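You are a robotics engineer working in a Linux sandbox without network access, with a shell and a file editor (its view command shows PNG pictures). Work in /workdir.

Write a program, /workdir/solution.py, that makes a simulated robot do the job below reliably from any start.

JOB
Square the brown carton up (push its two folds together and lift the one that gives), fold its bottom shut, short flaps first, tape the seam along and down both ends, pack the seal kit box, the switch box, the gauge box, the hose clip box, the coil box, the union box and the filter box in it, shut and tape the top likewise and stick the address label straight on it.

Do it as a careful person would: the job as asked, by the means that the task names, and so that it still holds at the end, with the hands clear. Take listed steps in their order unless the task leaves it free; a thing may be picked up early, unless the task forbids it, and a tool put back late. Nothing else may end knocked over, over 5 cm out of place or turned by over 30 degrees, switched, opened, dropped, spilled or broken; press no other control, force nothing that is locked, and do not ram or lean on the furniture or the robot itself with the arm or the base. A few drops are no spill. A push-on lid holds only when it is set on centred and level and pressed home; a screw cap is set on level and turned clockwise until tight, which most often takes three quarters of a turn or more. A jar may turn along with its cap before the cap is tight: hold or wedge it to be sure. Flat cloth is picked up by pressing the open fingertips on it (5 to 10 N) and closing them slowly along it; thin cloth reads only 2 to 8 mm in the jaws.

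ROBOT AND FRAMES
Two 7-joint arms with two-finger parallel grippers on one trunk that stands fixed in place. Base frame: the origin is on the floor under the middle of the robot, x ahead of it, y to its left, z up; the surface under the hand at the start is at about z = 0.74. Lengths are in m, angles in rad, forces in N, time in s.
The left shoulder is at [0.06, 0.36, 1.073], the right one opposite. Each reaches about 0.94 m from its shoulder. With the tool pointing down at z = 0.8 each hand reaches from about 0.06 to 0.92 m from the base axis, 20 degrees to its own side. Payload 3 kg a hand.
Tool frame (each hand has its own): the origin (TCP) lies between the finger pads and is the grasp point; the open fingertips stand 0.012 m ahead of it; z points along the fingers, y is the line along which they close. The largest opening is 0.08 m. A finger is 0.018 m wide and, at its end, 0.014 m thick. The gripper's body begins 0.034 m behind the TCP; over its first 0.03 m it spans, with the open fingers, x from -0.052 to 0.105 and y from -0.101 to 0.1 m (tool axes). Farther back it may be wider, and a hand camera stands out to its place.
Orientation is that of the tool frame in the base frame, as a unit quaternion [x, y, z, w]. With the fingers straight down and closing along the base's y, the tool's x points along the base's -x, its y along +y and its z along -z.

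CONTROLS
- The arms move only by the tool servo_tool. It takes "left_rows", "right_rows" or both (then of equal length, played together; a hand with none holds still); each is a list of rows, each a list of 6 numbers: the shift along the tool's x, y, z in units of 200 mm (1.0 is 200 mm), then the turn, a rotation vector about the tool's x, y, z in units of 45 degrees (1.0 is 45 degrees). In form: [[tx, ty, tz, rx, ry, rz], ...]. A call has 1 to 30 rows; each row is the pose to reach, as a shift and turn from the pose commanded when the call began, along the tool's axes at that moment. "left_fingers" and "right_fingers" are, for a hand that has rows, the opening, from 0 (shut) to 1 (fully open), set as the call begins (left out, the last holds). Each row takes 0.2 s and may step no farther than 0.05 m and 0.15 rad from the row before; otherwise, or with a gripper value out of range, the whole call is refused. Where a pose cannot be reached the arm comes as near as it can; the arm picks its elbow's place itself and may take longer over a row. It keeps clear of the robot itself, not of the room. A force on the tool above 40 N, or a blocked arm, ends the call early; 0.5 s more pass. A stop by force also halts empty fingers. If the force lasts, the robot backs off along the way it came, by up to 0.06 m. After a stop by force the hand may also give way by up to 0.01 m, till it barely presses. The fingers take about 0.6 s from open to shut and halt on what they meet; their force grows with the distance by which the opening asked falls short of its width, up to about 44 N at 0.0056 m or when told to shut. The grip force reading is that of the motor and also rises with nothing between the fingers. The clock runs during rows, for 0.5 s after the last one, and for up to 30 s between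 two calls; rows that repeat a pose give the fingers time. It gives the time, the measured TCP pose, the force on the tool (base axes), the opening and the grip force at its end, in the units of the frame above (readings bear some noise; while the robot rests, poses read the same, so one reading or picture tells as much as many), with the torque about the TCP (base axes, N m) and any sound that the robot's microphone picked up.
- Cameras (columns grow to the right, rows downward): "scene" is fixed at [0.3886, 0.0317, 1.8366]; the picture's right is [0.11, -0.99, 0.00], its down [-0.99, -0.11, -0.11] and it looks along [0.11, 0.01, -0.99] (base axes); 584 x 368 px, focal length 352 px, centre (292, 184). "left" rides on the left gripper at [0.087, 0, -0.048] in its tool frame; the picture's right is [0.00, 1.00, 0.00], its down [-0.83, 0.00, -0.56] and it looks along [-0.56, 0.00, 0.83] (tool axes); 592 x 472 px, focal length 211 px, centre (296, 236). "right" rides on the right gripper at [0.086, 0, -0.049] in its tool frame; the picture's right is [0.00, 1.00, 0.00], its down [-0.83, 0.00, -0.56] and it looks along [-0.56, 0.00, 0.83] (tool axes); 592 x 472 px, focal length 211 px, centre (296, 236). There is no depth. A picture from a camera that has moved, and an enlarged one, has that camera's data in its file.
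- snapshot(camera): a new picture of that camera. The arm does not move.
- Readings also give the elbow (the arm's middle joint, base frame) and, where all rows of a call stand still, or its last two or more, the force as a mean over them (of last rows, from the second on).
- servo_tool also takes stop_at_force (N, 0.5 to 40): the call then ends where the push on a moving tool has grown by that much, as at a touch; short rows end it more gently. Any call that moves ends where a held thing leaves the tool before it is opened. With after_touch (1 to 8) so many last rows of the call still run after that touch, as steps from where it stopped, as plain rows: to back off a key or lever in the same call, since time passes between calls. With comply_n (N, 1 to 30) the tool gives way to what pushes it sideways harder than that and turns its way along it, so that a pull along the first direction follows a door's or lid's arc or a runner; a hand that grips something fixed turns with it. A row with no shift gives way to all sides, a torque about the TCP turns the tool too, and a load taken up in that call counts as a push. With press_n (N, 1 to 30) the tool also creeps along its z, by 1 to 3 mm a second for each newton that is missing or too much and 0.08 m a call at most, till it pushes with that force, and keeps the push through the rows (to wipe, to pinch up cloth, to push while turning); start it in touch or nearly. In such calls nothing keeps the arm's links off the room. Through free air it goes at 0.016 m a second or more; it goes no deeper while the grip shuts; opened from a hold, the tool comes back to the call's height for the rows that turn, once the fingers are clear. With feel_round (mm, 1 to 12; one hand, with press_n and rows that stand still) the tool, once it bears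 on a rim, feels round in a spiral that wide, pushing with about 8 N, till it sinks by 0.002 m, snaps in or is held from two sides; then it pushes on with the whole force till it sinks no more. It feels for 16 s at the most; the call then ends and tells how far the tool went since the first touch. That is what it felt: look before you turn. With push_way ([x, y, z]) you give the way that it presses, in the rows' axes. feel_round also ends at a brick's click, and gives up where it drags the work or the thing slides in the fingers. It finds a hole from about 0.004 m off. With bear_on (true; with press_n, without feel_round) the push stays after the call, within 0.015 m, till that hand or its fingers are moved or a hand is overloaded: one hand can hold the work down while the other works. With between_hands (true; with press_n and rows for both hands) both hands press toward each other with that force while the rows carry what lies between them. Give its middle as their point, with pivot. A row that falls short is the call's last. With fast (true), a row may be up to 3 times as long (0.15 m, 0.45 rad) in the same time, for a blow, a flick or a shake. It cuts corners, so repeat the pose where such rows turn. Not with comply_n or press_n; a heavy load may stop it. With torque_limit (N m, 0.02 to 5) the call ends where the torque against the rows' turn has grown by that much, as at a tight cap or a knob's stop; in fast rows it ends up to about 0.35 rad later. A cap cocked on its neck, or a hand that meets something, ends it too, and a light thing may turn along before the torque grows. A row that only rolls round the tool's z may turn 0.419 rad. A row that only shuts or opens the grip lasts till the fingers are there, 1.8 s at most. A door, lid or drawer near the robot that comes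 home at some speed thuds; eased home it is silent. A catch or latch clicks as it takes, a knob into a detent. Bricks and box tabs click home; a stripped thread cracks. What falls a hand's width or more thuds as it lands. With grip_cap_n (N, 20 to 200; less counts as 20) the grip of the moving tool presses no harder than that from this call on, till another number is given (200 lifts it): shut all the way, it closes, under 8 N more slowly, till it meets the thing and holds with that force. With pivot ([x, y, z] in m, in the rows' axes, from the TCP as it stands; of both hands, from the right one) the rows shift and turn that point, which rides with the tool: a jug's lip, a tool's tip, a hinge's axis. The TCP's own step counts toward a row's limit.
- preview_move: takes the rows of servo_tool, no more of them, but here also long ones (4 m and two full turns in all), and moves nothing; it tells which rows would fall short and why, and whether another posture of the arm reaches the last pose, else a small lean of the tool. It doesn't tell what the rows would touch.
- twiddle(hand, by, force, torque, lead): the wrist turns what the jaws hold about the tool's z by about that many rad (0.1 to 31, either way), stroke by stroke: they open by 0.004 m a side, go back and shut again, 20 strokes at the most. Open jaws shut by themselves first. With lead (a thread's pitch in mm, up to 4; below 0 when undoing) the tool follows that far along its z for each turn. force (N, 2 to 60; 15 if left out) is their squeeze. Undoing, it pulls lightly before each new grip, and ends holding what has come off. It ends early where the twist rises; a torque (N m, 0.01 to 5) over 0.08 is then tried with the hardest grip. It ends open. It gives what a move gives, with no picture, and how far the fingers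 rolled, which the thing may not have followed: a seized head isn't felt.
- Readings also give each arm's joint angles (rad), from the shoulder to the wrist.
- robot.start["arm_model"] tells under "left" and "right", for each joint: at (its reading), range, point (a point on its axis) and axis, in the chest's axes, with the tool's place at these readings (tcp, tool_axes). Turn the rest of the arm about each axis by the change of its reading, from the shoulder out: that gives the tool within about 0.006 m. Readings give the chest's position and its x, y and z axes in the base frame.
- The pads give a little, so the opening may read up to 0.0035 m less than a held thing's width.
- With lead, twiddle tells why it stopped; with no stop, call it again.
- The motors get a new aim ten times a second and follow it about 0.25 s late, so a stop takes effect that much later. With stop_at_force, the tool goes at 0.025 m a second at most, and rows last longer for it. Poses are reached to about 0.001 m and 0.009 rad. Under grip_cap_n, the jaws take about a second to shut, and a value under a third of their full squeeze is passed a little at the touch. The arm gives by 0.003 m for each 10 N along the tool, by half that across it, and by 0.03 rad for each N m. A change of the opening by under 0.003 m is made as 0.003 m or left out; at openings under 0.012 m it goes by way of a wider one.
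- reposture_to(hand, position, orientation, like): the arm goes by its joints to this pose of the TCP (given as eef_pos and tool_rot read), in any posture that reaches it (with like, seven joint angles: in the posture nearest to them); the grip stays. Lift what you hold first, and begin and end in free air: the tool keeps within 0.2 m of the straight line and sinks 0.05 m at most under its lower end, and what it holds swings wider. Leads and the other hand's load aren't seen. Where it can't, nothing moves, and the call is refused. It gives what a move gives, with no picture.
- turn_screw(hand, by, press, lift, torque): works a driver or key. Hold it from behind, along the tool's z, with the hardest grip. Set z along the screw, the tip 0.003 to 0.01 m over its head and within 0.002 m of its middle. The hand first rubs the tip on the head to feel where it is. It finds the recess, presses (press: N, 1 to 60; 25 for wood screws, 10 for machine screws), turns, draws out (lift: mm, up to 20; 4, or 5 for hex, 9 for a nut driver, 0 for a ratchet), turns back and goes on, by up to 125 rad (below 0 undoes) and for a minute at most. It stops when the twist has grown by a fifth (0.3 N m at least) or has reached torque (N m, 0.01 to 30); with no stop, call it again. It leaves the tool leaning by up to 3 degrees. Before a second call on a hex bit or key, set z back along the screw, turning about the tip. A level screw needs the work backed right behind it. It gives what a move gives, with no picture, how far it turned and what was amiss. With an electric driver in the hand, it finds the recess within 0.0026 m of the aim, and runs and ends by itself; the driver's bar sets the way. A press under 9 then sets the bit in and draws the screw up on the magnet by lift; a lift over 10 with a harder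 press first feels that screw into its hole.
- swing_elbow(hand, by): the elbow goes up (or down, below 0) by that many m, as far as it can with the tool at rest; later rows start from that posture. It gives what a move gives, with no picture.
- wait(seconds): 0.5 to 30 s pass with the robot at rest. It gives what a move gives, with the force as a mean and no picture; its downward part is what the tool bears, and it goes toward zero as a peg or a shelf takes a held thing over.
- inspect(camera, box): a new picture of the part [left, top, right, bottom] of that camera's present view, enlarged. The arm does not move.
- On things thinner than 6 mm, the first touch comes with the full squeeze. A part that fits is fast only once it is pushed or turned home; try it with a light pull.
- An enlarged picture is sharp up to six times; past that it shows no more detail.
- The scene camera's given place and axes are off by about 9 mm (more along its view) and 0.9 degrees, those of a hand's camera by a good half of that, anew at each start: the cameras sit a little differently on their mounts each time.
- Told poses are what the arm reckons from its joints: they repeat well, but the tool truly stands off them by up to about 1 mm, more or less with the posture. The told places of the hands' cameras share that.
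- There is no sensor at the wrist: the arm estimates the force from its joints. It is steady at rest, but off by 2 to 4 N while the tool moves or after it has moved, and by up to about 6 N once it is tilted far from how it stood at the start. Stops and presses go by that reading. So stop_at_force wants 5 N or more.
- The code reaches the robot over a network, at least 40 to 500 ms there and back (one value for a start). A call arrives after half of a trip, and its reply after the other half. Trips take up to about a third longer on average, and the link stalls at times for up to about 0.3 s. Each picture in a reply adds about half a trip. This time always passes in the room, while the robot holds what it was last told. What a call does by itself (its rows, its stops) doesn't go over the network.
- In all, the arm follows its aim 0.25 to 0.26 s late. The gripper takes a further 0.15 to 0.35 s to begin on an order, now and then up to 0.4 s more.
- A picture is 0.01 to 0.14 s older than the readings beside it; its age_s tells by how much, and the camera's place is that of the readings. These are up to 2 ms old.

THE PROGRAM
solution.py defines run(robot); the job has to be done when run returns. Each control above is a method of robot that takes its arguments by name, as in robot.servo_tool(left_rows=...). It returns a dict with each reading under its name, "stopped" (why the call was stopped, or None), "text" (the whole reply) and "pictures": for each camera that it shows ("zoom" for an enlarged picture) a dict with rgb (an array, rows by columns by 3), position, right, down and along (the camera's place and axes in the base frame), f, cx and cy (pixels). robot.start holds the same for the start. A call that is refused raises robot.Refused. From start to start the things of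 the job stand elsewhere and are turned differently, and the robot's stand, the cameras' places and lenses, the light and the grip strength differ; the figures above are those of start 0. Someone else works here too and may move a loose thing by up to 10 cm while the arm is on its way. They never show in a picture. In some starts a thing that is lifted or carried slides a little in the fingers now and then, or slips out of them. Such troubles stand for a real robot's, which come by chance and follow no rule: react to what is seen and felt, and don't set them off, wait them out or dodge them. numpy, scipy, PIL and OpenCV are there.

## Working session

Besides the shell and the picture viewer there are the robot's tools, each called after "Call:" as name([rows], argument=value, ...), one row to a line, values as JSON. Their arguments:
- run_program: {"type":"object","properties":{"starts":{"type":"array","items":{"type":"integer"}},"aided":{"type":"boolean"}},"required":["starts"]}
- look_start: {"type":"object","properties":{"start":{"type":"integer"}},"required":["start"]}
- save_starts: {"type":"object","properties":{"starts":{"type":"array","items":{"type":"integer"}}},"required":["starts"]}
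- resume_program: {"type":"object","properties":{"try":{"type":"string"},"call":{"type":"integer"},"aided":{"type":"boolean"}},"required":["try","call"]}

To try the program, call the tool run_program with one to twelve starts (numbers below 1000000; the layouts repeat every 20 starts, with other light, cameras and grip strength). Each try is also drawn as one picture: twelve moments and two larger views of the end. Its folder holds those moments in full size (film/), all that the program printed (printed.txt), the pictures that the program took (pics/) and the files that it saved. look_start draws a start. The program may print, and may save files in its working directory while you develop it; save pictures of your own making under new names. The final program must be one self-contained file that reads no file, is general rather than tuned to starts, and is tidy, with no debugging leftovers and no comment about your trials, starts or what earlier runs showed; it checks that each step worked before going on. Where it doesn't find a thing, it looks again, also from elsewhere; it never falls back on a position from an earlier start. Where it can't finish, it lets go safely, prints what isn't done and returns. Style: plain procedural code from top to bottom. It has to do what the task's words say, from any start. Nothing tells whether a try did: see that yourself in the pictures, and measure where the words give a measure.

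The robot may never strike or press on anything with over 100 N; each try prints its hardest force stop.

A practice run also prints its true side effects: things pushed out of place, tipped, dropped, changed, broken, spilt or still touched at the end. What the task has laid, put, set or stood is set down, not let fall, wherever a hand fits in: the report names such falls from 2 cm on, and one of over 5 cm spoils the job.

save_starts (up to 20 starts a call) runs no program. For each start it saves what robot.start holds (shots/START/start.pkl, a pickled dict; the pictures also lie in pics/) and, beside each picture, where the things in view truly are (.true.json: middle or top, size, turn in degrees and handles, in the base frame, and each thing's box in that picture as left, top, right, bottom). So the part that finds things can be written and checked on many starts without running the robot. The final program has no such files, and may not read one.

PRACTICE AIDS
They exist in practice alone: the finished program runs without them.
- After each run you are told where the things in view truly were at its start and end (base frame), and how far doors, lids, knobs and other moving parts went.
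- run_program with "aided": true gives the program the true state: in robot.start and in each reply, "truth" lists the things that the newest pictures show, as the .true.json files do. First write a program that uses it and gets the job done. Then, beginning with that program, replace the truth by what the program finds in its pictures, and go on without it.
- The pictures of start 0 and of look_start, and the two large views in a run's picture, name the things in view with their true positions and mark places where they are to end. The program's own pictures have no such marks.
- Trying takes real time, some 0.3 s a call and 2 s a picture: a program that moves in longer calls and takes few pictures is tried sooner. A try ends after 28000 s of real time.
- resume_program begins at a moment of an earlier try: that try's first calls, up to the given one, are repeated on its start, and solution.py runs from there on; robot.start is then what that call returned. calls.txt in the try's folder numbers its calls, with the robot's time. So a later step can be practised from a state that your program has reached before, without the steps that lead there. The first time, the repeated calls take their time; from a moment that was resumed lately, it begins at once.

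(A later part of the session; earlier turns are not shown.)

```bash
cd /workdir && cat src/c_steps.py
```

```text
# ---------------------------------------------------------------- the carton's walls

def both(pose_for, *values):
    """Paths for the two hands from a function of the hand's side and each of the values."""
    return {hand: [pose_for(side, value) for value in values] for hand, side in HANDS.items()}


def travel_both(paths):
    for hand, path in paths.items():
        travel(hand, *path)


def square_up(flat, first, goal):
    """Squeeze the two folds together, lift the right one, and bend the walls past square so that they stay."""
    def frame(angle):
        return blend(flat, goal, np.clip((angle - first - 13) / max(3, 68 - first), 0, 1))

    def lifting(angle, squeeze, lean=8):
        fold = shift(0, -HALF_LONG - 0.17 * cos(angle) - CARD * sin(angle) + squeeze,
                     TABLE + 0.0036 + 0.17 * sin(angle))
        return frame(angle) @ fold @ turn(X, -lean) @ down(0, -0.0125, 0.0055)

    def backing(angle, squeeze):
        climb = max(angle, 48)
        across = 0.066 * (cos(48) - cos(climb)) + CARD * (sin(climb) - sin(48))
        up = 0.066 * (sin(climb) - sin(48)) + CARD * (cos(climb) - cos(48)) + np.interp(angle, [6, 15], [0, 0.0014])
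        return frame(angle) @ down(0, HALF_LONG + 0.009 - squeeze + across, TABLE + 0.0142 + up, -90)

    def bending(angle, lean, depth):
        edge = shift(0, -0.0305 - 0.17 * cos(angle), TABLE + 0.007 + 0.17 * sin(angle) - depth)
        return goal @ edge @ turn(X, -lean) @ down(0, -0.095, -0.034)

    def fingers(side, angle, squeeze=None):
        if squeeze is None:
            squeeze = np.interp(angle, [15, 30, 50, 70], [0.0108, 0.008, 0.004, 0.0013])
        return backing(angle, squeeze) if side > 0 else lifting(angle, squeeze)

    def beside(*heights):
        return both(lambda side, height: raised(fingers(side, first, -0.006), height), *heights)

    opened = both(fingers, *[angle for angle in (*steps(2, 20, 12), *steps(20, 86, 16)) if angle > first])
    travel_both({hand: beside(0.16, 0)[hand] + opened[hand][-1:] for hand in HANDS})
    move(beside(0.08), grip=0)
    confirm_carton(*HANDS)
    move(beside(0.012, 0), step=[0.03, 0.002])
    move(both(fingers, first), step=0.003)
    move(opened)
    go("right", lifting(86, 0.0013, 20), bending(86, 28, 0.013), step=[0.006, 0.003])
    left = state["aim"]["left"]
    go("left", shift(0, 0.04, 0.06) @ left, shift(0, 0.17, 0.2) @ left)
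    go("right", *[bending(angle, np.interp(angle, [100, 125], [28, 35]), np.interp(angle, [100, 140], [0.013, 0.005]))
                  for angle in steps(86, 133, 16)])
    call("wait", seconds=20)
    go("right", *[bending(angle, 35, 0.003) for angle in steps(133, 88.5, 24)])
    right = state["aim"]["right"]
    go("right", raised(right, 0.02), shift(0, -0.08, 0.12) @ right, step=[0.005, 0.045])
    park()


def clamp_paths(*stations, pitch=10):
    """Both hands' paths with their fingertips on either side of a point, given with a roll and half their distance."""
    return {hand: [middle @ turn(Y, roll) @ shift(0, side * half_gap, 0)
                   @ tool([0, 0, 0], [0, -side * cos(pitch), -sin(pitch)], Z) @ shift(-0.006, 0, -0.012)
                   for middle, roll, half_gap in stations] for hand, side in HANDS.items()}


def quarter_turn(start, end, rolls, half_width, lift, spread):
    """Clamp the carton between the hands, lift it, roll it by a right angle and set it down."""
    first, last = rolls
    tight, near, loose = half_width - 0.005, half_width + 0.008, half_width + 0.035
    top = blend(raised(start, lift), raised(end, lift), 0)
    top[2, 3] = max(start[2, 3], end[2, 3]) + lift
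    over = raised(end, top[2, 3] - end[2, 3])
    move(clamp_paths((start, first, loose), (start, first, near), (start, first, tight)),
         step=[0.045, 0.012, 0.002], grip=spread)
    move(clamp_paths((raised(start, 0.02), first, tight), (top, first, tight)), step=[0.008, 0.02])
    move(clamp_paths(*[(blend(top, over, part), first + part * (last - first), tight) for part in steps(0, 1, 16)]))
    move(clamp_paths((raised(end, 0.012), last, tight), (end, last, tight), (end, last, near), (end, last, loose)),
         step=[0.02, 0.002, 0.004, 0.015])


def tip_over(start, end, rolls, half_width, lift, spread=0.06):
    """One quarter turn, from the hands' waiting places and back."""
    wide = half_width + 0.08
    course = clamp_paths((raised(start, 0.17), rolls[0], wide), (start, rolls[0], half_width),
                         (raised(end, lift), np.mean(rolls), half_width), (end, rolls[1], half_width))
    travel_both(course)
    confirm_carton(*HANDS)
    quarter_turn(start, end, rolls, half_width, lift, spread)
    move(clamp_paths((raised(end, 0.17), rolls[1], wide)))
    park()


def stand_up(sleeve, goal):
    """Turn the lying sleeve so that the flaps which point at the robot point up."""
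    height = TABLE + 0.138
    above_middle = height - TABLE - HALF_SHORT - CARD
    tip_over(sleeve @ shift(-0.008, -0.003, height), goal @ shift(above_middle, 0, TABLE + 0.144),
             (-45, 45), HALF_LONG + CARD, 0.075)


def slide_across(carton, turned, goal):
    """Turn the carton and slide it sideways between the fingertips, with the hands steep to keep above the feeder."""
    def path(*stations):
        return clamp_paths(*[(raised(pose, TOP_RIM - 0.013), 0, HALF_SHORT + CARD + gap) for pose, gap in stations], pitch=50)

    travel_both(path((raised(carton, 0.15), 0.05), (carton, 0), (goal, 0)))
    confirm_carton(*HANDS)
    move(path((carton, 0.035), (carton, 0.008), (carton, -0.001)), step=[0.03, 0.012, 0.002], grip=0.06)
    move(path(*[(blend(carton, turned, part), -0.001) for part in steps(0, 1, 12)], (goal, -0.001)), step=0.01)
    move(path((goal, 0.008), (goal, 0.03), (raised(goal, 0.15), 0.05)), step=[0.004, 0.015, 0.045])
    park()


def push_along(carton, distance):
    """Push the upright carton along its seam with one hand's open fingers."""
    def behind(gap, height):
        return carton @ down(-np.sign(distance) * (HALF_LONG + CARD + 0.009 + gap), 0, TOP_RIM - 0.012 + height)

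    stroke = abs(distance) + 0.001
    path = [behind(0.012, 0.15), behind(0.012, 0), behind(-stroke, 0), behind(0.008 - stroke, 0), behind(0.008 - stroke, 0.15)]
    hand = max(HANDS, key=lambda hand: plan_posture(hand, path)[0])
    travel(hand, *path)
    confirm_carton(*HANDS)
    go(hand, *path[1:], step=[0.012, 0.005, 0.005, 0.02], grip=0.07)
    park()


def shift_carton(carton, goal, rim):
    """Move a carton that has no flap to hold it by, without turning it over."""
    start = ground(*carton[:2, 3], np.clip(yaw_of(carton), -33, 33))
    along, across, _ = carry(np.linalg.inv(goal), carton[:3, 3])
    if rim == BOTTOM_RIM:
        tip_over(raised(start, TABLE + 0.136), raised(goal, TABLE + 0.136), (10, 10), HALF_SHORT + CARD, 0.02)
    elif abs(across) > 0.007 or apart(carton, goal)[1] > 0.1:
        slide_across(start, goal @ shift(along, across, 0), goal @ shift(along, 0, 0))
    else:
        push_along(carton, -along)


def turn_on_end(carton, goal):
    tip_over(carton @ shift(-0.03, 0, TABLE + 0.136), goal @ shift(0, 0, TABLE + 0.1535),
             (-45, 45), HALF_SHORT + CARD, 0.06)


def turn_upright(on_end, goal):
    tip_over(on_end @ shift(-0.035, 0, TABLE + 0.1685), goal @ shift(0.045, 0, TABLE + 0.0875),
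             (-85, 5), HALF_SHORT + CARD, 0.045)


def swivel(carton, goal, rim):
    """Pinch an upright long flap with the left hand and slide the carton round to a new place."""
    options = []
    for side in (1, -1):
        for yaw in (0, 180):
            pinch = down(0, side * (HALF_SHORT + CARD / 2), rim + FLAP - 0.014, yaw)
            path = [raised(carton @ pinch, 0.1)] + [blend(carton, goal, part) @ pinch for part in (0, 0.5, 1)]
            options.append((plan_posture("left", path)[0], len(options), pinch, path))
    pinch, path = max(options)[2:]
    travel("left", *path)
    confirm_carton("right")
    go("left", path[0], path[1], step=0.02, grip=0.045)
    set_grip("left", 0)
    distance, angle = apart(carton, goal)
    go("left", *[blend(carton, goal, part) @ pinch for part in steps(0, 1, 2 + int(angle / 0.09 + distance / 0.015))])
    set_grip("left", 0.045)
    go("left", raised(goal @ pinch, 0.12))
    park()


# ---------------------------------------------------------------- flaps

def flap_push(frame, hinge, side, angle, reach, gap=0.0, along=0.0):
    """Shut fingers, leaning outward, on the outside of a flap whose hinge runs along the frame's x."""
    half_width, height = hinge
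    hand = tool([0, 0, 0], [0, -side, -1], -X)
    normal = np.array([0, side * cos(angle), sin(angle)])
    clear = CARD + gap + 0.012 * abs(normal @ hand[:3, 2]) + 0.0115 * abs(normal @ hand[:3, 1])
    point = [along, side * (half_width - reach * sin(angle)), height + reach * cos(angle)] + clear * normal
    return frame @ shift(*point) @ hand


def fold_pair(frame, hinge, along, furthest, seconds):
    """Fold two opposite flaps together, hold them till the creases take, and let them rise again."""
    def push(side, angle, gap=0.0):
        return flap_push(frame, hinge, side, angle, np.interp(angle, [45, 90, 135], [0.061, 0.05, 0.04]), gap, along)

    hover = both(lambda side, height: raised(push(side, 0, 0.07), height), 0.11)
    course = both(push, 0, furthest)
    travel_both({hand: hover[hand] + course[hand] for hand in HANDS})
    confirm_carton(*HANDS)
    move(both(lambda side, gap: push(side, 0, gap), 0.03, 0.008), step=[0.045, 0.015], grip=0)
    move(both(push, *steps(-4, furthest, 26)))
    call("wait", seconds=seconds)
    move(both(push, *steps(furthest, 30, 10)))
    move(hover)
    park()


def fold_short_flaps(carton, rim, seconds):
    across = carton @ turn(Z, 90 if yaw_of(carton) < 0 else -90)
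    fold_pair(across, (HALF_LONG, rim - CARD), 0.028, 110, seconds)


def fold_long_flaps(carton, rim):
    fold_pair(carton, (HALF_SHORT, rim), 0.0, 92, 10)


def crease_short_flaps(carton):
    """Bend both short flaps far into the empty carton with the gripper's body, so that they rest level."""
    def at(height):
        return carton @ down(0, -CAMERA_OFFSET, BOTTOM_RIM + height - 0.034, -90)

    travel("left", at(0.2), at(-0.047))
    confirm_carton(*HANDS)
    go("left", at(0.12), at(0.05), at(-0.0465), step=[0.045, 0.012, 0.005], grip=0)
    call("wait", seconds=15)
    go("left", at(0.015), at(0.2), step=[0.004, 0.03])
    park()


def fold_top_long_flaps(carton):
    """The left hand keeps the short flaps down till the right one has brought a long flap over them."""
    def holding(height, back=0.0):
        hand = tool([0, -0.006, TOP_RIM + 0.0137 + height], [0, -sin(27), -cos(27)], -Y)
        return carton @ hand @ shift(0, 0, -back)

    def leading(angle, gap=0.0):
        lean = np.interp(angle, [50, 85], [80, 45])
        hand = tool([0, 0, 0], [0, sin(lean), -cos(lean)], Z)
        normal = np.array([0, -cos(angle), sin(angle)])
        reach = np.interp(angle, [0, 20, 40, 50, 70], [0.07, 0.065, 0.052, 0.046, 0.05])
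        clear = CARD + gap + 0.012 * abs(normal @ hand[:3, 2]) + 0.008 * abs(normal @ hand[:3, 0])
        return carton @ shift(*([0.05, reach * sin(angle) - HALF_SHORT, TOP_RIM + reach * cos(angle)] + clear * normal)) @ hand

    def following(angle, gap=0.0):
        return flap_push(carton, (HALF_SHORT, TOP_RIM), 1, angle, np.interp(angle, [45, 90], [0.065, 0.05]), gap, -0.03)

    travel("left", holding(0.15), holding(0))
    confirm_carton(*HANDS)
    go("left", holding(0.045), holding(-0.004), step=[0.02, 0.005], grip=0.08)
    travel("right", raised(leading(0, 0.08), 0.12), leading(0), leading(90))
    go("right", leading(0, 0.05), leading(0, 0.008), step=[0.045, 0.015], grip=0.08)
    go("right", *[leading(angle) for angle in steps(-4, 50, 16)])
    go("left", holding(0.01), holding(0.03, 0.02), holding(0.16, 0.03), step=[0.005, 0.01, 0.04])
    go("right", *[leading(angle) for angle in steps(50, 90, 10)], leading(90, -0.004))
    travel("left", raised(following(0, 0.07), 0.13), following(0), following(90))
    go("left", following(0, 0.03), following(0, 0.008), step=[0.045, 0.015], grip=0)
    go("left", *[following(angle) for angle in steps(-4, 92, 24)])
    call("wait", seconds=10)
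    angles = steps(90, 30, 10)
    move({"left": [following(angle) for angle in angles] + [raised(following(0, 0.05), 0.12)],
          "right": [leading(angle) for angle in angles] + [raised(leading(0, 0.05), 0.14)]})
    park()


# ---------------------------------------------------------------- tape

def gun_grasp(gun):
    return gun @ down(GUN_GRIP, 0, TABLE + 0.027)


def gun_points():
    """Points on the hand and the tape gun in it, in the hand's frame."""
    rounds = [(ROLLER, 0.014), (ROLL, ROLL_RADIUS), ((-0.055, 0), 0.014), ((0, 0), 0.014), ((0.195, 0), 0.03)]
    gun = [[GUN_GRIP - u - radius * cos(angle), v + radius * sin(angle), z]
           for (u, v), radius in rounds for angle in range(0, 360, 30) for z in (-0.031, 0.027)]
    return np.vstack([carry(turn(Y, state["gun tilt"]), gun), hand_points(0.022)])


def swing_gun(lying, standing, parts):
    """Carry the gun between a pose over its place and one at the carton, wide of the left hand and low over the rest."""
    def between(part, lag):
        pose = blend(lying, standing, 1 - (1 - part) ** 2)
        pose[1:3, 3] = lying[1:3, 3] + (standing - lying)[1:3, 3] * (part ** lag, part)
        return pose

    carton = carton_block(state["carton"], (TOP_RIM if state["lie"] == "upright" else BOTTOM_RIM) + CARD - TABLE)
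    points = gun_points()
    for lag in np.linspace(1, 1.6, 5):
        path = skim([between(part, lag) for part in parts], points, fixed_blocks() + [carton])
        if clearance(np.vstack([carry(pose, points) for pose in path]), hand_blocks("left")) > 0.055:
            break
    go("right", *path, between(parts[-1], 1), step=0.035)


def take_gun():
    """Take the tape gun by its handle, looking at it from above and once more from close by."""
    travel("right", raised(gun_grasp(state["gun"]), 0.25), gun_grasp(state["gun"]))
    see_gun()
    go("right", raised(gun_grasp(state["gun"]), 0.1), grip=0.05)
    confirm_gun()
    grasp = gun_grasp(state["gun"])
    go("right", raised(grasp, 0.035), step=0.03)
    if go("right", grasp, step=0.006, touch=12):
        raise Failed("the fingers came down on something at the tape gun")
    set_grip("right", 0)
    if not 0.016 < opening("right") < 0.026:
        raise Failed("the fingers did not close on the tape gun's handle")
    state.setdefault("gun home", state["gun"])
    state.update({"gun tilt": 0, "gun level": handle_tilt()})
    go("right", raised(grasp, 0.025), step=0.01)


def lay_gun_down():
    """Put the tape gun back where it was first taken."""
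    grasp = gun_grasp(state["gun home"])
    swing_gun(raised(grasp, 0.025), state["aim"]["right"], steps(1, 0, 20))
    go("right", raised(grasp, 0.015), step=0.02)
    go("right", raised(grasp, -0.003), step=0.004, touch=8)
    set_grip("right", 0.05)
    state["gun"] = state.pop("gun home")
    go("right", raised(grasp, 0.25))


def steadying(carton, top, height):
    """The left hand's open fingertips on the left edge of the shut carton."""
    return carton @ tool([0.02, 0.074, top + 0.0135 + height], [0, -sin(22), -cos(22)], Y)


def run_tape(carton, rim):
    """Roll tape up the far end, along the seam and down the near end, and tip the blade through it."""
    top, end = rim + CARD, HALF_LONG + CARD + ROLLER_RADIUS

    def gun(x, height, lean):
        """The hand's pose with the roller at x and a height over the top, and the handle leaning up from level."""
        roller = tool([x, 0, top + height], Y, [-cos(lean), 0, sin(lean)])
        return carton @ roller @ shift(ROLLER[0] - GUN_GRIP, -ROLLER[1], 0) @ turn(Y, -state["gun tilt"])

    def roll(*stations):
        go("right", *[gun(*station[:3]) for station in stations], step=[station[3] for station in stations])

    def feel_top():
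        """The roller's height when it just touches the top, which depends on where the handle is held."""
        for _ in range(2):
            if not go("right", gun(0.114, ROLLER_RADIUS - 0.01, 92), step=0.002, touch=6):
                raise Failed("the roller does not meet the carton")
            height = pose_of("right")[2, 3] - gun(0.114, 0, 92)[2, 3]
            if height < ROLLER_RADIUS + 0.005:
                break
        return height

    def holding(height):
        return carton @ down(-0.08, 0, top + 0.012 + height)

    def aside(pose, x, y):
        return carton @ shift(x, y, 0) @ np.linalg.inv(carton) @ pose

    travel("left", holding(0.16), holding(0))
    confirm_carton(*HANDS)
    go("left", holding(0.06), holding(-0.008), step=[0.03, 0.005], grip=0.08)
    take_gun()
    swing_gun(state["aim"]["right"], gun(end + 0.025, 0.04, 92), steps(0, 1, 20))
    for _ in range(2):
        see_gun_tilt()
        roll((end + 0.012, -0.056, 92, 0.02))
    # The weaker the grip, the more the handle yields before the roller presses hard enough for the tape to stick.
    push = np.interp(state["reply"]["right_grasp_force"], [25, 36], [0.022, 0.014])
    roll((end - 0.008, -0.056, 92, 0.004), (end - push, -0.044, 92, 0.004), (end - push - 0.001, -0.008, 92, 0.006))
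    roll((end - 0.004, 0.022, 92, 0.004), (0.114, 0.022, 92, 0.004), (0.114, 0.018, 92, 0.002))
    level = feel_top()
    go("left", holding(-0.008), step=0.003)
    roll((0.114, level - 0.003, 92, 0.002), (0.025, level - 0.0035, 98, 0.008))
    go("left", holding(0.03), carton @ down(-0.08, 0.14, top + 0.11), step=[0.01, 0.04])
    go("left", aside(steadying(carton, top, 0.1), -0.05, 0.09), steadying(carton, top, 0.02),
       steadying(carton, top, -0.010), step=[0.045, 0.03, 0.003], grip=0.06)
    see_gun_tilt()
    wall = -HALF_LONG - CARD - level
    roll((-0.04, level - 0.003, 70, 0.008), (-0.116, level - 0.005, 45, 0.006))
    roll((wall - 0.012, level + 0.002, 30, 0.005), (wall - 0.012, -0.014, 12, 0.005), (wall + 0.005, -0.014, 12, 0.003))
    roll((wall + 0.005, -0.04, 12, 0.005), (wall + 0.006, -0.072, 24, 0.005))
    roll((wall + 0.003, -0.072, 52, 0.004), (wall - 0.028, -0.072, 50, 0.005))
    go("right", aside(state["aim"]["right"], 0, -0.14), aside(gun(-0.025 - end, -0.06, 85), 0, -0.14), step=0.03)
    lay_gun_down()
    go("left", steadying(carton, top, 0.03), aside(steadying(carton, top, 0.15), 0, 0.1), step=[0.01, 0.045])
    park()


# ---------------------------------------------------------------- boxes

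def box_grasps(name, box):
    """The ways to take a box across its width, offset so that it lands in its lane."""
    size, (_, lane_y, _, _, _) = BOXES[name]["size"], BOXES[name]["stow"]
    yaws = (0, 180) if size[0] - size[1] > 0.003 else (0, 90, 180, 270)
    return [box @ turn(Z, yaw) @ down(CAMERA_OFFSET - lane_y, 0, TABLE + size[2]) for yaw in yaws]


def upright_path(start, end, first_yaw, last_yaw):
    """Level poses from one point to another, turning about the vertical between two given yaws."""
    count = 1 + int(max(abs(last_yaw - first_yaw) / 8, apart(start, end)[0] / 0.025))
    return [down(*(start[:3, 3] + part * (end[:3, 3] - start[:3, 3])), first_yaw + part * (last_yaw - first_yaw))
            for part in steps(0, 1, count)]


def hand_yaw(pose):
    """The yaw of an upright left hand, unwrapped to the range of its wrist."""
    return wrap(yaw_of(pose @ np.linalg.inv(down(0, 0, 0))) + 70) - 70


def way_to_carton(name, grasp):
    """The hand's path, at the height of its grasp, to the box's lane in the carton."""
    lane, carton = BOXES[name]["stow"][0], state["carton"] if state["lie"] == "upright" else spot(PACKING_YAW)
    end = carton @ shift(0, lane * CAMERA_OFFSET, grasp[2, 3])
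    return upright_path(grasp, end, hand_yaw(grasp), yaw_of(carton) + 90 * lane)


def leave_carton():
    """Lift the left hand out of the open carton, by way of its middle."""
    local = np.linalg.inv(state["carton"]) @ state["aim"]["left"]
    lane = np.sign(local[1, 3])
    middle = state["carton"] @ down(0, lane * CAMERA_OFFSET, TABLE + 0.16, 90 * lane)
    go("left", state["carton"] @ raised(local, max(0, TABLE + 0.085 - local[2, 3])), middle, raised(middle, 0.105),
       step=[0.015, 0.015, 0.03])
    state["in carton"] = False


def stow_box(name, box, grasp, blocks):
    """Carry the held box into the carton, set it down in its lane and push it to the end if it goes there."""
    (length, width, height), (lane, _, lean, support, push) = BOXES[name]["size"], BOXES[name]["stow"]

    def at(x, z, tilt=0):
        return state["carton"] @ shift(x, lane * CAMERA_OFFSET, z) @ turn(Y, tilt) @ down(0, 0, 0, 90 * lane)

    x = -0.031 if lean else 0.0
    low = max(TABLE + 0.033 + 0.002 * bool(lean), TABLE + support + height * cos(lean) + width / 2 * sin(lean) + 0.002)
    load = carry(np.linalg.inv(grasp) @ box, grid_points(length / 2, width / 2, [TABLE], 3))
    path = skim([grasp] + way_to_carton(name, grasp), np.vstack([load, hand_points(width)]), blocks)
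    go("left", raised(grasp, 0.02), *path, step=[0.012] + [0.04] * len(path))
    confirm_carton("right")
    state["in carton"] = True
    go("left", at(0, TABLE + 0.16), at(x, low + 0.05, lean), at(x, low + 0.015, lean), at(x, low, lean),
       step=[0.03, 0.012, 0.02, 0.004])
    set_grip("left", width + 0.012)
    del state["box home"]
    go("left", at(x + 0.02 * sin(lean), low + 0.025, lean), step=0.01)
    if push:
        go("left", at(0.003, TABLE + support + height + 0.025), step=0.02)
        set_grip("left", 0)
        go("left", at(0.003, TABLE + 0.034), at(-0.006, TABLE + 0.034), step=[0.01, 0.004])
        for gap in steps(0, push, 4):
            go("left", grip=gap)
        go("left", at(0, TABLE + 0.06), step=0.01)
    leave_carton()


# ---------------------------------------------------------------- label

def label_pinch(back=0.0, height=0.0):
    tip = tool([-0.034 - back, 0, FEEDER_TOP + 0.018 + height], [cos(40), 0, -sin(40)], -Y)
    return state["label"] @ tip @ shift(0, 0, -0.012)


def label_over(carton, x, height):
    """The hand that holds the label steeply over the right flap, the label's crease at x and this height."""
    crease = tool([x - 0.015, -0.044, TOP_RIM + CARD + height], [cos(60), 0, -sin(60)], -Y)
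    return carton @ crease @ shift(0, 0, -0.034)


def take_label(carton):
    """Pinch the end that overhangs the feeder, lift the label off and bring it beside the carton."""
    travel("right", label_pinch(0.03, 0.08), label_pinch(0.03), label_pinch(), label_pinch(0.03, 0.2), wrist_over=True)
    confirm_label()
    go("right", label_pinch(0.03), label_pinch(0, -0.008), label_pinch(), step=[0.03, 0.008, 0.004], grip=0.05)
    set_grip("right", 0)
    go("right", label_pinch(0, 0.03), label_pinch(0.03, 0.2), step=[0.006, 0.025])
    with suppress(Failed):
        travel("right", shift(0, -0.1, 0) @ label_over(carton, 0.045, 0.18), label_over(carton, 0.045, 0.07),
               label_over(carton, -0.04, 0), label_over(carton, -0.04, 0.15))


def lay_label(carton):
    """Touch the label's far end down, unroll it toward the hand and draw the fingers off the glue."""
    top = TOP_RIM + CARD
    travel("right", state["feeder"] @ down(-0.08, 0, TABLE + 0.28))
    see_label()
    travel("left", steadying(carton, top, 0.14), steadying(carton, top, 0))
    confirm_carton("left")
    go("left", steadying(carton, top, 0.02), steadying(carton, top, -0.008), step=[0.04, 0.003], grip=0.06)
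    take_label(carton)
    go("right", label_over(carton, 0.045, 0.1), step=0.025)
    go("right", *[label_over(carton, 0.076 - 0.076 * cos(angle), 0.076 * sin(angle) + 0.002)
                  for angle in steps(70, 0, 18)], step=0.02)
    set_grip("right", 0.03)
    go("right", label_over(carton, -0.015, -0.004), label_over(carton, -0.045, -0.004), label_over(carton, -0.055, 0.03),
       label_over(carton, -0.055, 0.15), step=[0.004, 0.004, 0.006, 0.03])
    go("left", steadying(carton, top, 0.03), shift(0, 0.08, 0) @ steadying(carton, top, 0.15), step=[0.01, 0.045])
    park()


def press_label(label):
    """Dab the label down from end to end."""
    def at(x, height):
        return label @ down(x, 0, TOP_RIM + CARD + 0.012 + height)

    travel("right", at(0.046, 0.15), at(0.046, 0), at(-0.046, 0))
    go("right", at(0.046, 0.015), grip=0.035)
    for x in (0.046, 0.028, 0, -0.028, -0.046):
        go("right", at(x, 0.012), at(x, -0.004), at(x, -0.004), at(x, 0.012), step=[0.02, 0.004, 0.004, 0.008])
    go("right", at(-0.046, 0.15))
    park()
```

```bash
cd /workdir && cat src/e_job.py
```

```text
# ---------------------------------------------------------------- the work place

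def spot(yaw):
    return ground(*state["spot"], yaw)


def taping_spot(rim):
    """Where the right hand stays clear of the leaflet at the far end, and the gun of the arm's base at the near one."""
    x = min(0.545, state["leaflet"] - (0.2 if rim == BOTTOM_RIM else 0.24))
    return ground(x, max(state["spot"][1], 2.3 * (0.545 - x) - 0.18), TAPING_YAW)


def choose_spot():
    """The work place: well on the table, clear of the tape gun, and where both arms reach well."""
    state["spot"] = (float(np.clip(state["edge"] + 0.135, 0.48, 0.54)),
                     float(np.clip(state["gun"][1, 3] + 0.33, -0.18, -0.1)))


# ---------------------------------------------------------------- boxes

def grasp_width(name, box, grasp):
    return float(np.abs(box[:3, :2].T @ grasp[:3, 1]) @ BOXES[name]["size"][:2])


def finger_gap(width):
    return min(0.08, width + 0.018)


def any_grasps(name, box):
    size = BOXES[name]["size"]
    return [box @ turn(Z, yaw) @ shift(part * size[yaw % 180 // 90], 0, TABLE + size[2] - 0.004) @ turn(Y, lean) @ down(0, 0, 0)
            for part in (0, 0.25, -0.25) for yaw in (0, 180, 90, 270) if yaw % 180 == 0 or size[0] < 0.065
            for lean in (0, 15, 28)]


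def reach_path(grasp, onward):
    """Poses that the arm has to get to in one posture: high up and not too near its shoulder, at a box, and on."""
    outward = grasp[:2, 3] - (0.06, 0.36)
    above = shift(*max(0, 0.38 - np.linalg.norm(outward)) * unit(outward), TABLE + 0.265 - grasp[2, 3]) @ grasp
    return [above, raised(grasp, 0.075), grasp, *onward]


def over_carton(name, grasp):
    return [raised(pose, 0.15) for pose in way_to_carton(name, grasp)[::-6][::-1]]


def best_grasp(name, box, packing, blocks):
    """Of the grasps that the left arm reaches, the one with most room round the hand; None if none has any."""
    grasps, rated = (box_grasps if packing else any_grasps)(name, box), []
    for index, grasp in enumerate(grasps):
        gap = finger_gap(grasp_width(name, box, grasp))
        room = clearance(np.vstack([carry(raised(grasp, height), hand_points(gap)) for height in (0, 0.05)]), blocks)
        if room > 0.002:
            slack, joints = plan_posture("left", reach_path(grasp, over_carton(name, grasp) if packing else []))
            if slack > (0.07 if packing else 0.03) and abs(solve_arm("left", grasp, joints, 8, 0.1)[0][2]) < 1.1:
                rated.append((min(room, 0.012) + 0.02 * min(slack, 0.3) - 0.001 * grasp[0, 0] - 0.03 * grasp[2, 2]
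                              - 0.3 * np.hypot(*(grasp - box)[:2, 3]) - 0.01 * (slack < 0.07), -index))
    return grasps[-max(rated)[1]] if rated else None


def other_boxes(name):
    return [box_block(other, box) for other, box in state["boxes"].items() if other != name]


def pick_box(name, grasp, onward):
    """Take a box, looking at it once more from close above. Gives its pose and the grasp."""
    box = state["boxes"][name]
    offset, width = np.linalg.inv(box) @ grasp, grasp_width(name, box, grasp)
    travel("left", *reach_path(grasp, onward))
    go("left", raised(grasp, 0.075), grip=finger_gap(width))
    box = confirm_box(name)
    grasp = box @ offset
    go("left", raised(grasp, 0.03), step=0.02)
    if go("left", grasp, step=0.005, touch=12):
        raise Failed(f"the fingers came down on something at the {name}")
    set_grip("left", 0)
    if not -0.006 < opening("left") - width < 0.003:
        raise Failed(f"the fingers did not close on the {name}")
    state["box home"] = grasp
    return box, grasp


def set_box_down(goal):
    """Carry the held box low over the table, let go of it with the hand at a given pose, and rise."""
    start = state["aim"]["left"]
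    height = max(start[2, 3] - goal[2, 3], 0.06)
    go("left", raised(start, goal[2, 3] + height - start[2, 3]), raised(goal, height), raised(goal, 0.012), raised(goal, 0.001),
       step=[0.015, 0.03, 0.02, 0.004])
    set_grip("left", finger_gap(opening("left")))
    del state["box home"]
    go("left", raised(goal, 0.2), step=0.03)


def return_box():
    """Bring the held box back to where it was taken, by way of the middle if it is in the carton."""
    if state.get("in carton"):
        leave_carton()
    set_box_down(state["box home"])


def free_way(name, grasp):
    """A shift that takes a box to the left of the work, out of the way and far from the other boxes."""
    box = state["boxes"][name]
    others = np.array([pose[:2, 3] for other, pose in state["boxes"].items() if other != name] + [[9, 9]])
    places = [(x, y) for x in np.arange(state["edge"] + 0.06, state["leaflet"] - 0.13, 0.015)
              for y in np.arange(state["spot"][1] + 0.27, state["side"] - 0.06, 0.015)]
    places.sort(key=lambda place: 0.03 * np.hypot(place[0] - 0.5, place[1] - 0.25)
                - min(np.linalg.norm(others - place, axis=1).min(), 0.11))
    slack = min(plan_posture("left", reach_path(grasp, []))[0] - 0.01, 0.07)
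    for x, y in places[:120:3]:
        way = shift(x - box[0, 3], y - box[1, 3], 0)
        if plan_posture("left", reach_path(grasp, [way @ grasp]))[0] > slack and not in_the_way(name, way @ box):
            return way
    raise Failed(f"there is no free place for the {name}")


def move_aside(wanted, blocks):
    """Take a box to a free place; if the fingers have no room at it, take a neighbour away instead."""
    for name in sorted(state["boxes"], key=lambda name: apart(state["boxes"][wanted], state["boxes"][name])[0])[:4]:
        grasp = best_grasp(name, state["boxes"][name], False, blocks + other_boxes(name))
        if grasp is not None:
            break
    else:
        raise Failed(f"no room to grasp the {wanted}")
    way = free_way(name, grasp)
    box, grasp = pick_box(name, grasp, [way @ grasp])
    set_box_down(way @ grasp)
    state["boxes"][name] = way @ box


def in_the_way(name, box):
    """Whether a box lies where the carton is to be worked on, or where it could not be taken later."""
    flat, low = state["carton"], [TABLE + 0.01]
    sleeve, finger = grid_points(0.137, 0.125, low, 15), grid_points(0.012, 0.012, low) + 0.133 * Y
    swept = [carry(blend(flat, spot(0), part), np.vstack([sleeve, finger])) for part in steps(0, 1, 10)]
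    swept += [carry(spot(yaw), grid_points(0.135, 0.1, low, 15)) for yaw in range(0, 180, 20)]
    swept += [carry(blend(spot(yaw), taping_spot(BOTTOM_RIM), part), grid_points(0.135, 0.1, low, 15))
              for yaw in (0, 90) for part in steps(0, 1, 4)]
    if clearance(np.vstack([carry(flat, finger)] + swept), [box_block(name, box)]) < 0.004:
        return True
    later = [box_block(other, state["boxes"][other]) for other in list(BOXES)[list(BOXES).index(name) + 1:]]
    return best_grasp(name, box, True, fixed_blocks() + later + [carton_block(spot(PACKING_YAW), 0.19)]) is None


def pack_box(name):
    place_carton(spot(PACKING_YAW), TOP_RIM)
    blocks = fixed_blocks() + [carton_block(state["carton"], 0.19)]
    grasp = best_grasp(name, state["boxes"][name], True, blocks + other_boxes(name))
    if grasp is None:
        move_aside(name, blocks)
    else:
        stow_box(name, *pick_box(name, grasp, over_carton(name, grasp)), blocks + other_boxes(name))


def is_packed(name):
    if see_inside(name):
        del state["boxes"][name]
        return True
    see_boxes()
    return False


def is_aside(name):
    see_boxes()
    return not in_the_way(name, state["boxes"][name])


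# ---------------------------------------------------------------- trying and checking

def withdraw(hand):
    """Let go and lift the hand clear of the work."""
    pose = state["aim"][hand]
    if pose[2, 3] < TABLE + 0.33:
        set_grip(hand, min(0.08, opening(hand) + 0.015))
        if hand == "left" and state.get("in carton"):
            leave_carton()
            pose = state["aim"][hand]
        back = pose @ shift(0, 0, -0.025)
        go(hand, back, raised(back, max(0, TABLE + 0.33 - back[2, 3])), step=[0.008, 0.025])
    park(hand)


def back_off():
    """Put down what the hands hold, and bring them to their waiting places."""
    if holds("right") and "gun home" in state:
        with suppress(Failed):
            go("right", raised(state["aim"]["right"], 0.03), step=0.01)
        with suppress(Failed):
            withdraw("left")
        with suppress(Failed):
            lay_gun_down()
    if holds("right") and "gun home" in state:
        with suppress(Failed):
            grasp = gun_grasp(state["gun home"])
            travel("right", raised(grasp, 0.2), grasp)
            lay_gun_down()
    if holds("left") and "box home" in state:
        with suppress(Failed):
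            return_box()
    for hand in ("right", "left"):
        with suppress(Failed):
            withdraw(hand)


def carry_out(task, step, done):
    """Do a step, and again if need be, till the cameras show that it worked."""
    for _ in range(5):
        try:
            step()
        except Failed as failure:
            print(f"While trying to {task}: {failure}.")
            back_off()
        if done():
            return
    raise GivenUp(f"could not {task}")


def stands_at(goal, within):
    carton = state["carton"]
    return apart(carton, goal)[0] < within and abs(wrap(yaw_of(carton) - yaw_of(goal), 180)) < 7


def face_like(goal):
    """Of the standing carton's two frames, half a turn apart, take the one nearer to the goal."""
    if abs(wrap(yaw_of(goal) - yaw_of(state["carton"]))) > 90:
        state.update(carton=state["carton"] @ turn(Z, 180), flaps=state["flaps"][[1, 0, 3, 2]])
    return state["carton"]


def place_carton(goal, rim, within=0.012):
    """Bring the standing carton to a pose: by a long flap while they stand up, else between the hands."""
    def step():
        (swivel if max(state["flaps"][2:]) < 20 else shift_carton)(face_like(goal), goal, rim)

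    if not stands_at(goal, within):
        carry_out("bring the carton into place", step, lambda: see_carton({state["lie"]: goal}) and stands_at(goal, within))
    return face_like(goal)


def work_at(task, goal, rim, action, done, within=0.012):
    """Do something to the standing carton at a given pose, and look at the outcome."""
    carry_out(task, lambda: action(place_carton(goal, rim, within)),
              lambda: see_carton({state["lie"]: state["carton"]}) and done())


# ---------------------------------------------------------------- the job

def survey():
    carry_out("find the flat carton", calibrate, lambda: "carton" in state)
    see_table([overview(hand) for hand in HANDS])
    see_boxes()
    see_gun()
    see_label()
    choose_spot()


def clear_space():
    for name in 2 * list(BOXES):
        if in_the_way(name, state["boxes"][name]):
            carry_out(f"move the {name} aside", lambda: move_aside(name, fixed_blocks()), lambda: is_aside(name))


def square_carton():
    carry_out("square the carton up", lambda: square_up(state["carton"], min(state["rack"], 78), spot(0)),
              lambda: see_carton({"lying": spot(0)}) and abs(state["rack"] - 90) < 8)


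def stand_carton():
    carry_out("stand the carton bottom up", lambda: stand_up(state["carton"], spot(0)),
              lambda: see_carton({"bottom up": spot(90), "lying": spot(0)}) == "bottom up")


def shut_bottom():
    def fold_long(carton):
        if max(state["flaps"][2:]) < 20:
            crease_short_flaps(carton)
        fold_long_flaps(carton, BOTTOM_RIM)

    work_at("fold the short bottom flaps", spot(90), BOTTOM_RIM,
            lambda carton: fold_short_flaps(carton, BOTTOM_RIM, 3), lambda: min(state["flaps"][:2]) > 30)
    work_at("fold the long bottom flaps", taping_spot(BOTTOM_RIM), BOTTOM_RIM, fold_long,
            lambda: min(state["flaps"][2:]) > 30)


def return_gun():
    take_gun()
    lay_gun_down()
    park()


def tape_seam(end, rim):
    work_at(f"tape the {end}", taping_spot(rim), rim, lambda carton: run_tape(carton, rim),
            lambda: min(state["flaps"][2:]) > 75 and see_tape(rim))
    if "gun home" in state:
        carry_out("put the tape gun back", return_gun, lambda: "gun home" not in state)


def tape_bottom():
    tape_seam("bottom", BOTTOM_RIM)


def turn_over():
    carry_out("tip the carton on its end", lambda: turn_on_end(place_carton(spot(0), BOTTOM_RIM), spot(0)),
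              lambda: see_carton({"on end": spot(0), "bottom up": spot(0)}) == "on end")
    carry_out("stand the carton upright", lambda: turn_upright(state["carton"], spot(PACKING_YAW)),
              lambda: see_carton({"upright": spot(PACKING_YAW), "on end": spot(0)}) == "upright")


def pack_boxes():
    for name in BOXES:
        carry_out(f"pack the {name}", lambda: pack_box(name), lambda: is_packed(name))


def shut_top():
    state["spot"] = state["spot"][0], -0.08
    work_at("fold the short top flaps", spot(-90), TOP_RIM,
            lambda carton: fold_short_flaps(carton, TOP_RIM, 15), lambda: min(state["flaps"][:2]) > 30)
    folding_spot = ground(max(taping_spot(TOP_RIM)[0, 3], 0.525), state["spot"][1], TAPING_YAW)
    work_at("fold the long top flaps", folding_spot, TOP_RIM, fold_top_long_flaps,
            lambda: min(state["flaps"][2:]) > 30)


def tape_top():
    tape_seam("top", TOP_RIM)


def stick_label():
    goal = taping_spot(TOP_RIM) @ turn(Z, LABEL_YAW - TAPING_YAW)
    work_at("stick the label on", goal, TOP_RIM, lay_label, see_label_on_carton, 0.035)
    work_at("press the label down", goal, TOP_RIM, lambda _: press_label(state["label"]), see_label_on_carton, 0.1)
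    offset = np.linalg.inv(state["carton"]) @ state["label"]
    if abs(wrap(yaw_of(offset), 180)) > 8 or abs(offset[0, 3]) > 0.06 or abs(offset[1, 3]) > 0.054:
        raise Failed("the label is not straight on the carton")


STAGES = [
    ("looking the table over", survey),
    ("making room", clear_space),
    ("squaring the carton up", square_carton),
    ("standing it bottom up", stand_carton),
    ("folding the bottom shut", shut_bottom),
    ("taping the bottom", tape_bottom),
    ("turning the carton over", turn_over),
    ("packing the boxes", pack_boxes),
    ("folding the top shut", shut_top),
    ("taping the top", tape_top),
    ("sticking the label on", stick_label),
]


def run(robot):
    begin(robot)
    for index, (_, stage) in enumerate(STAGES):
        try:
            stage()
        except Exception as failure:
            back_off()
            print(f"Stopped: {failure}. Not done: {', '.join(name for name, _ in STAGES[index:])}.")
            return
    print("The carton is packed, taped and labelled.")
```

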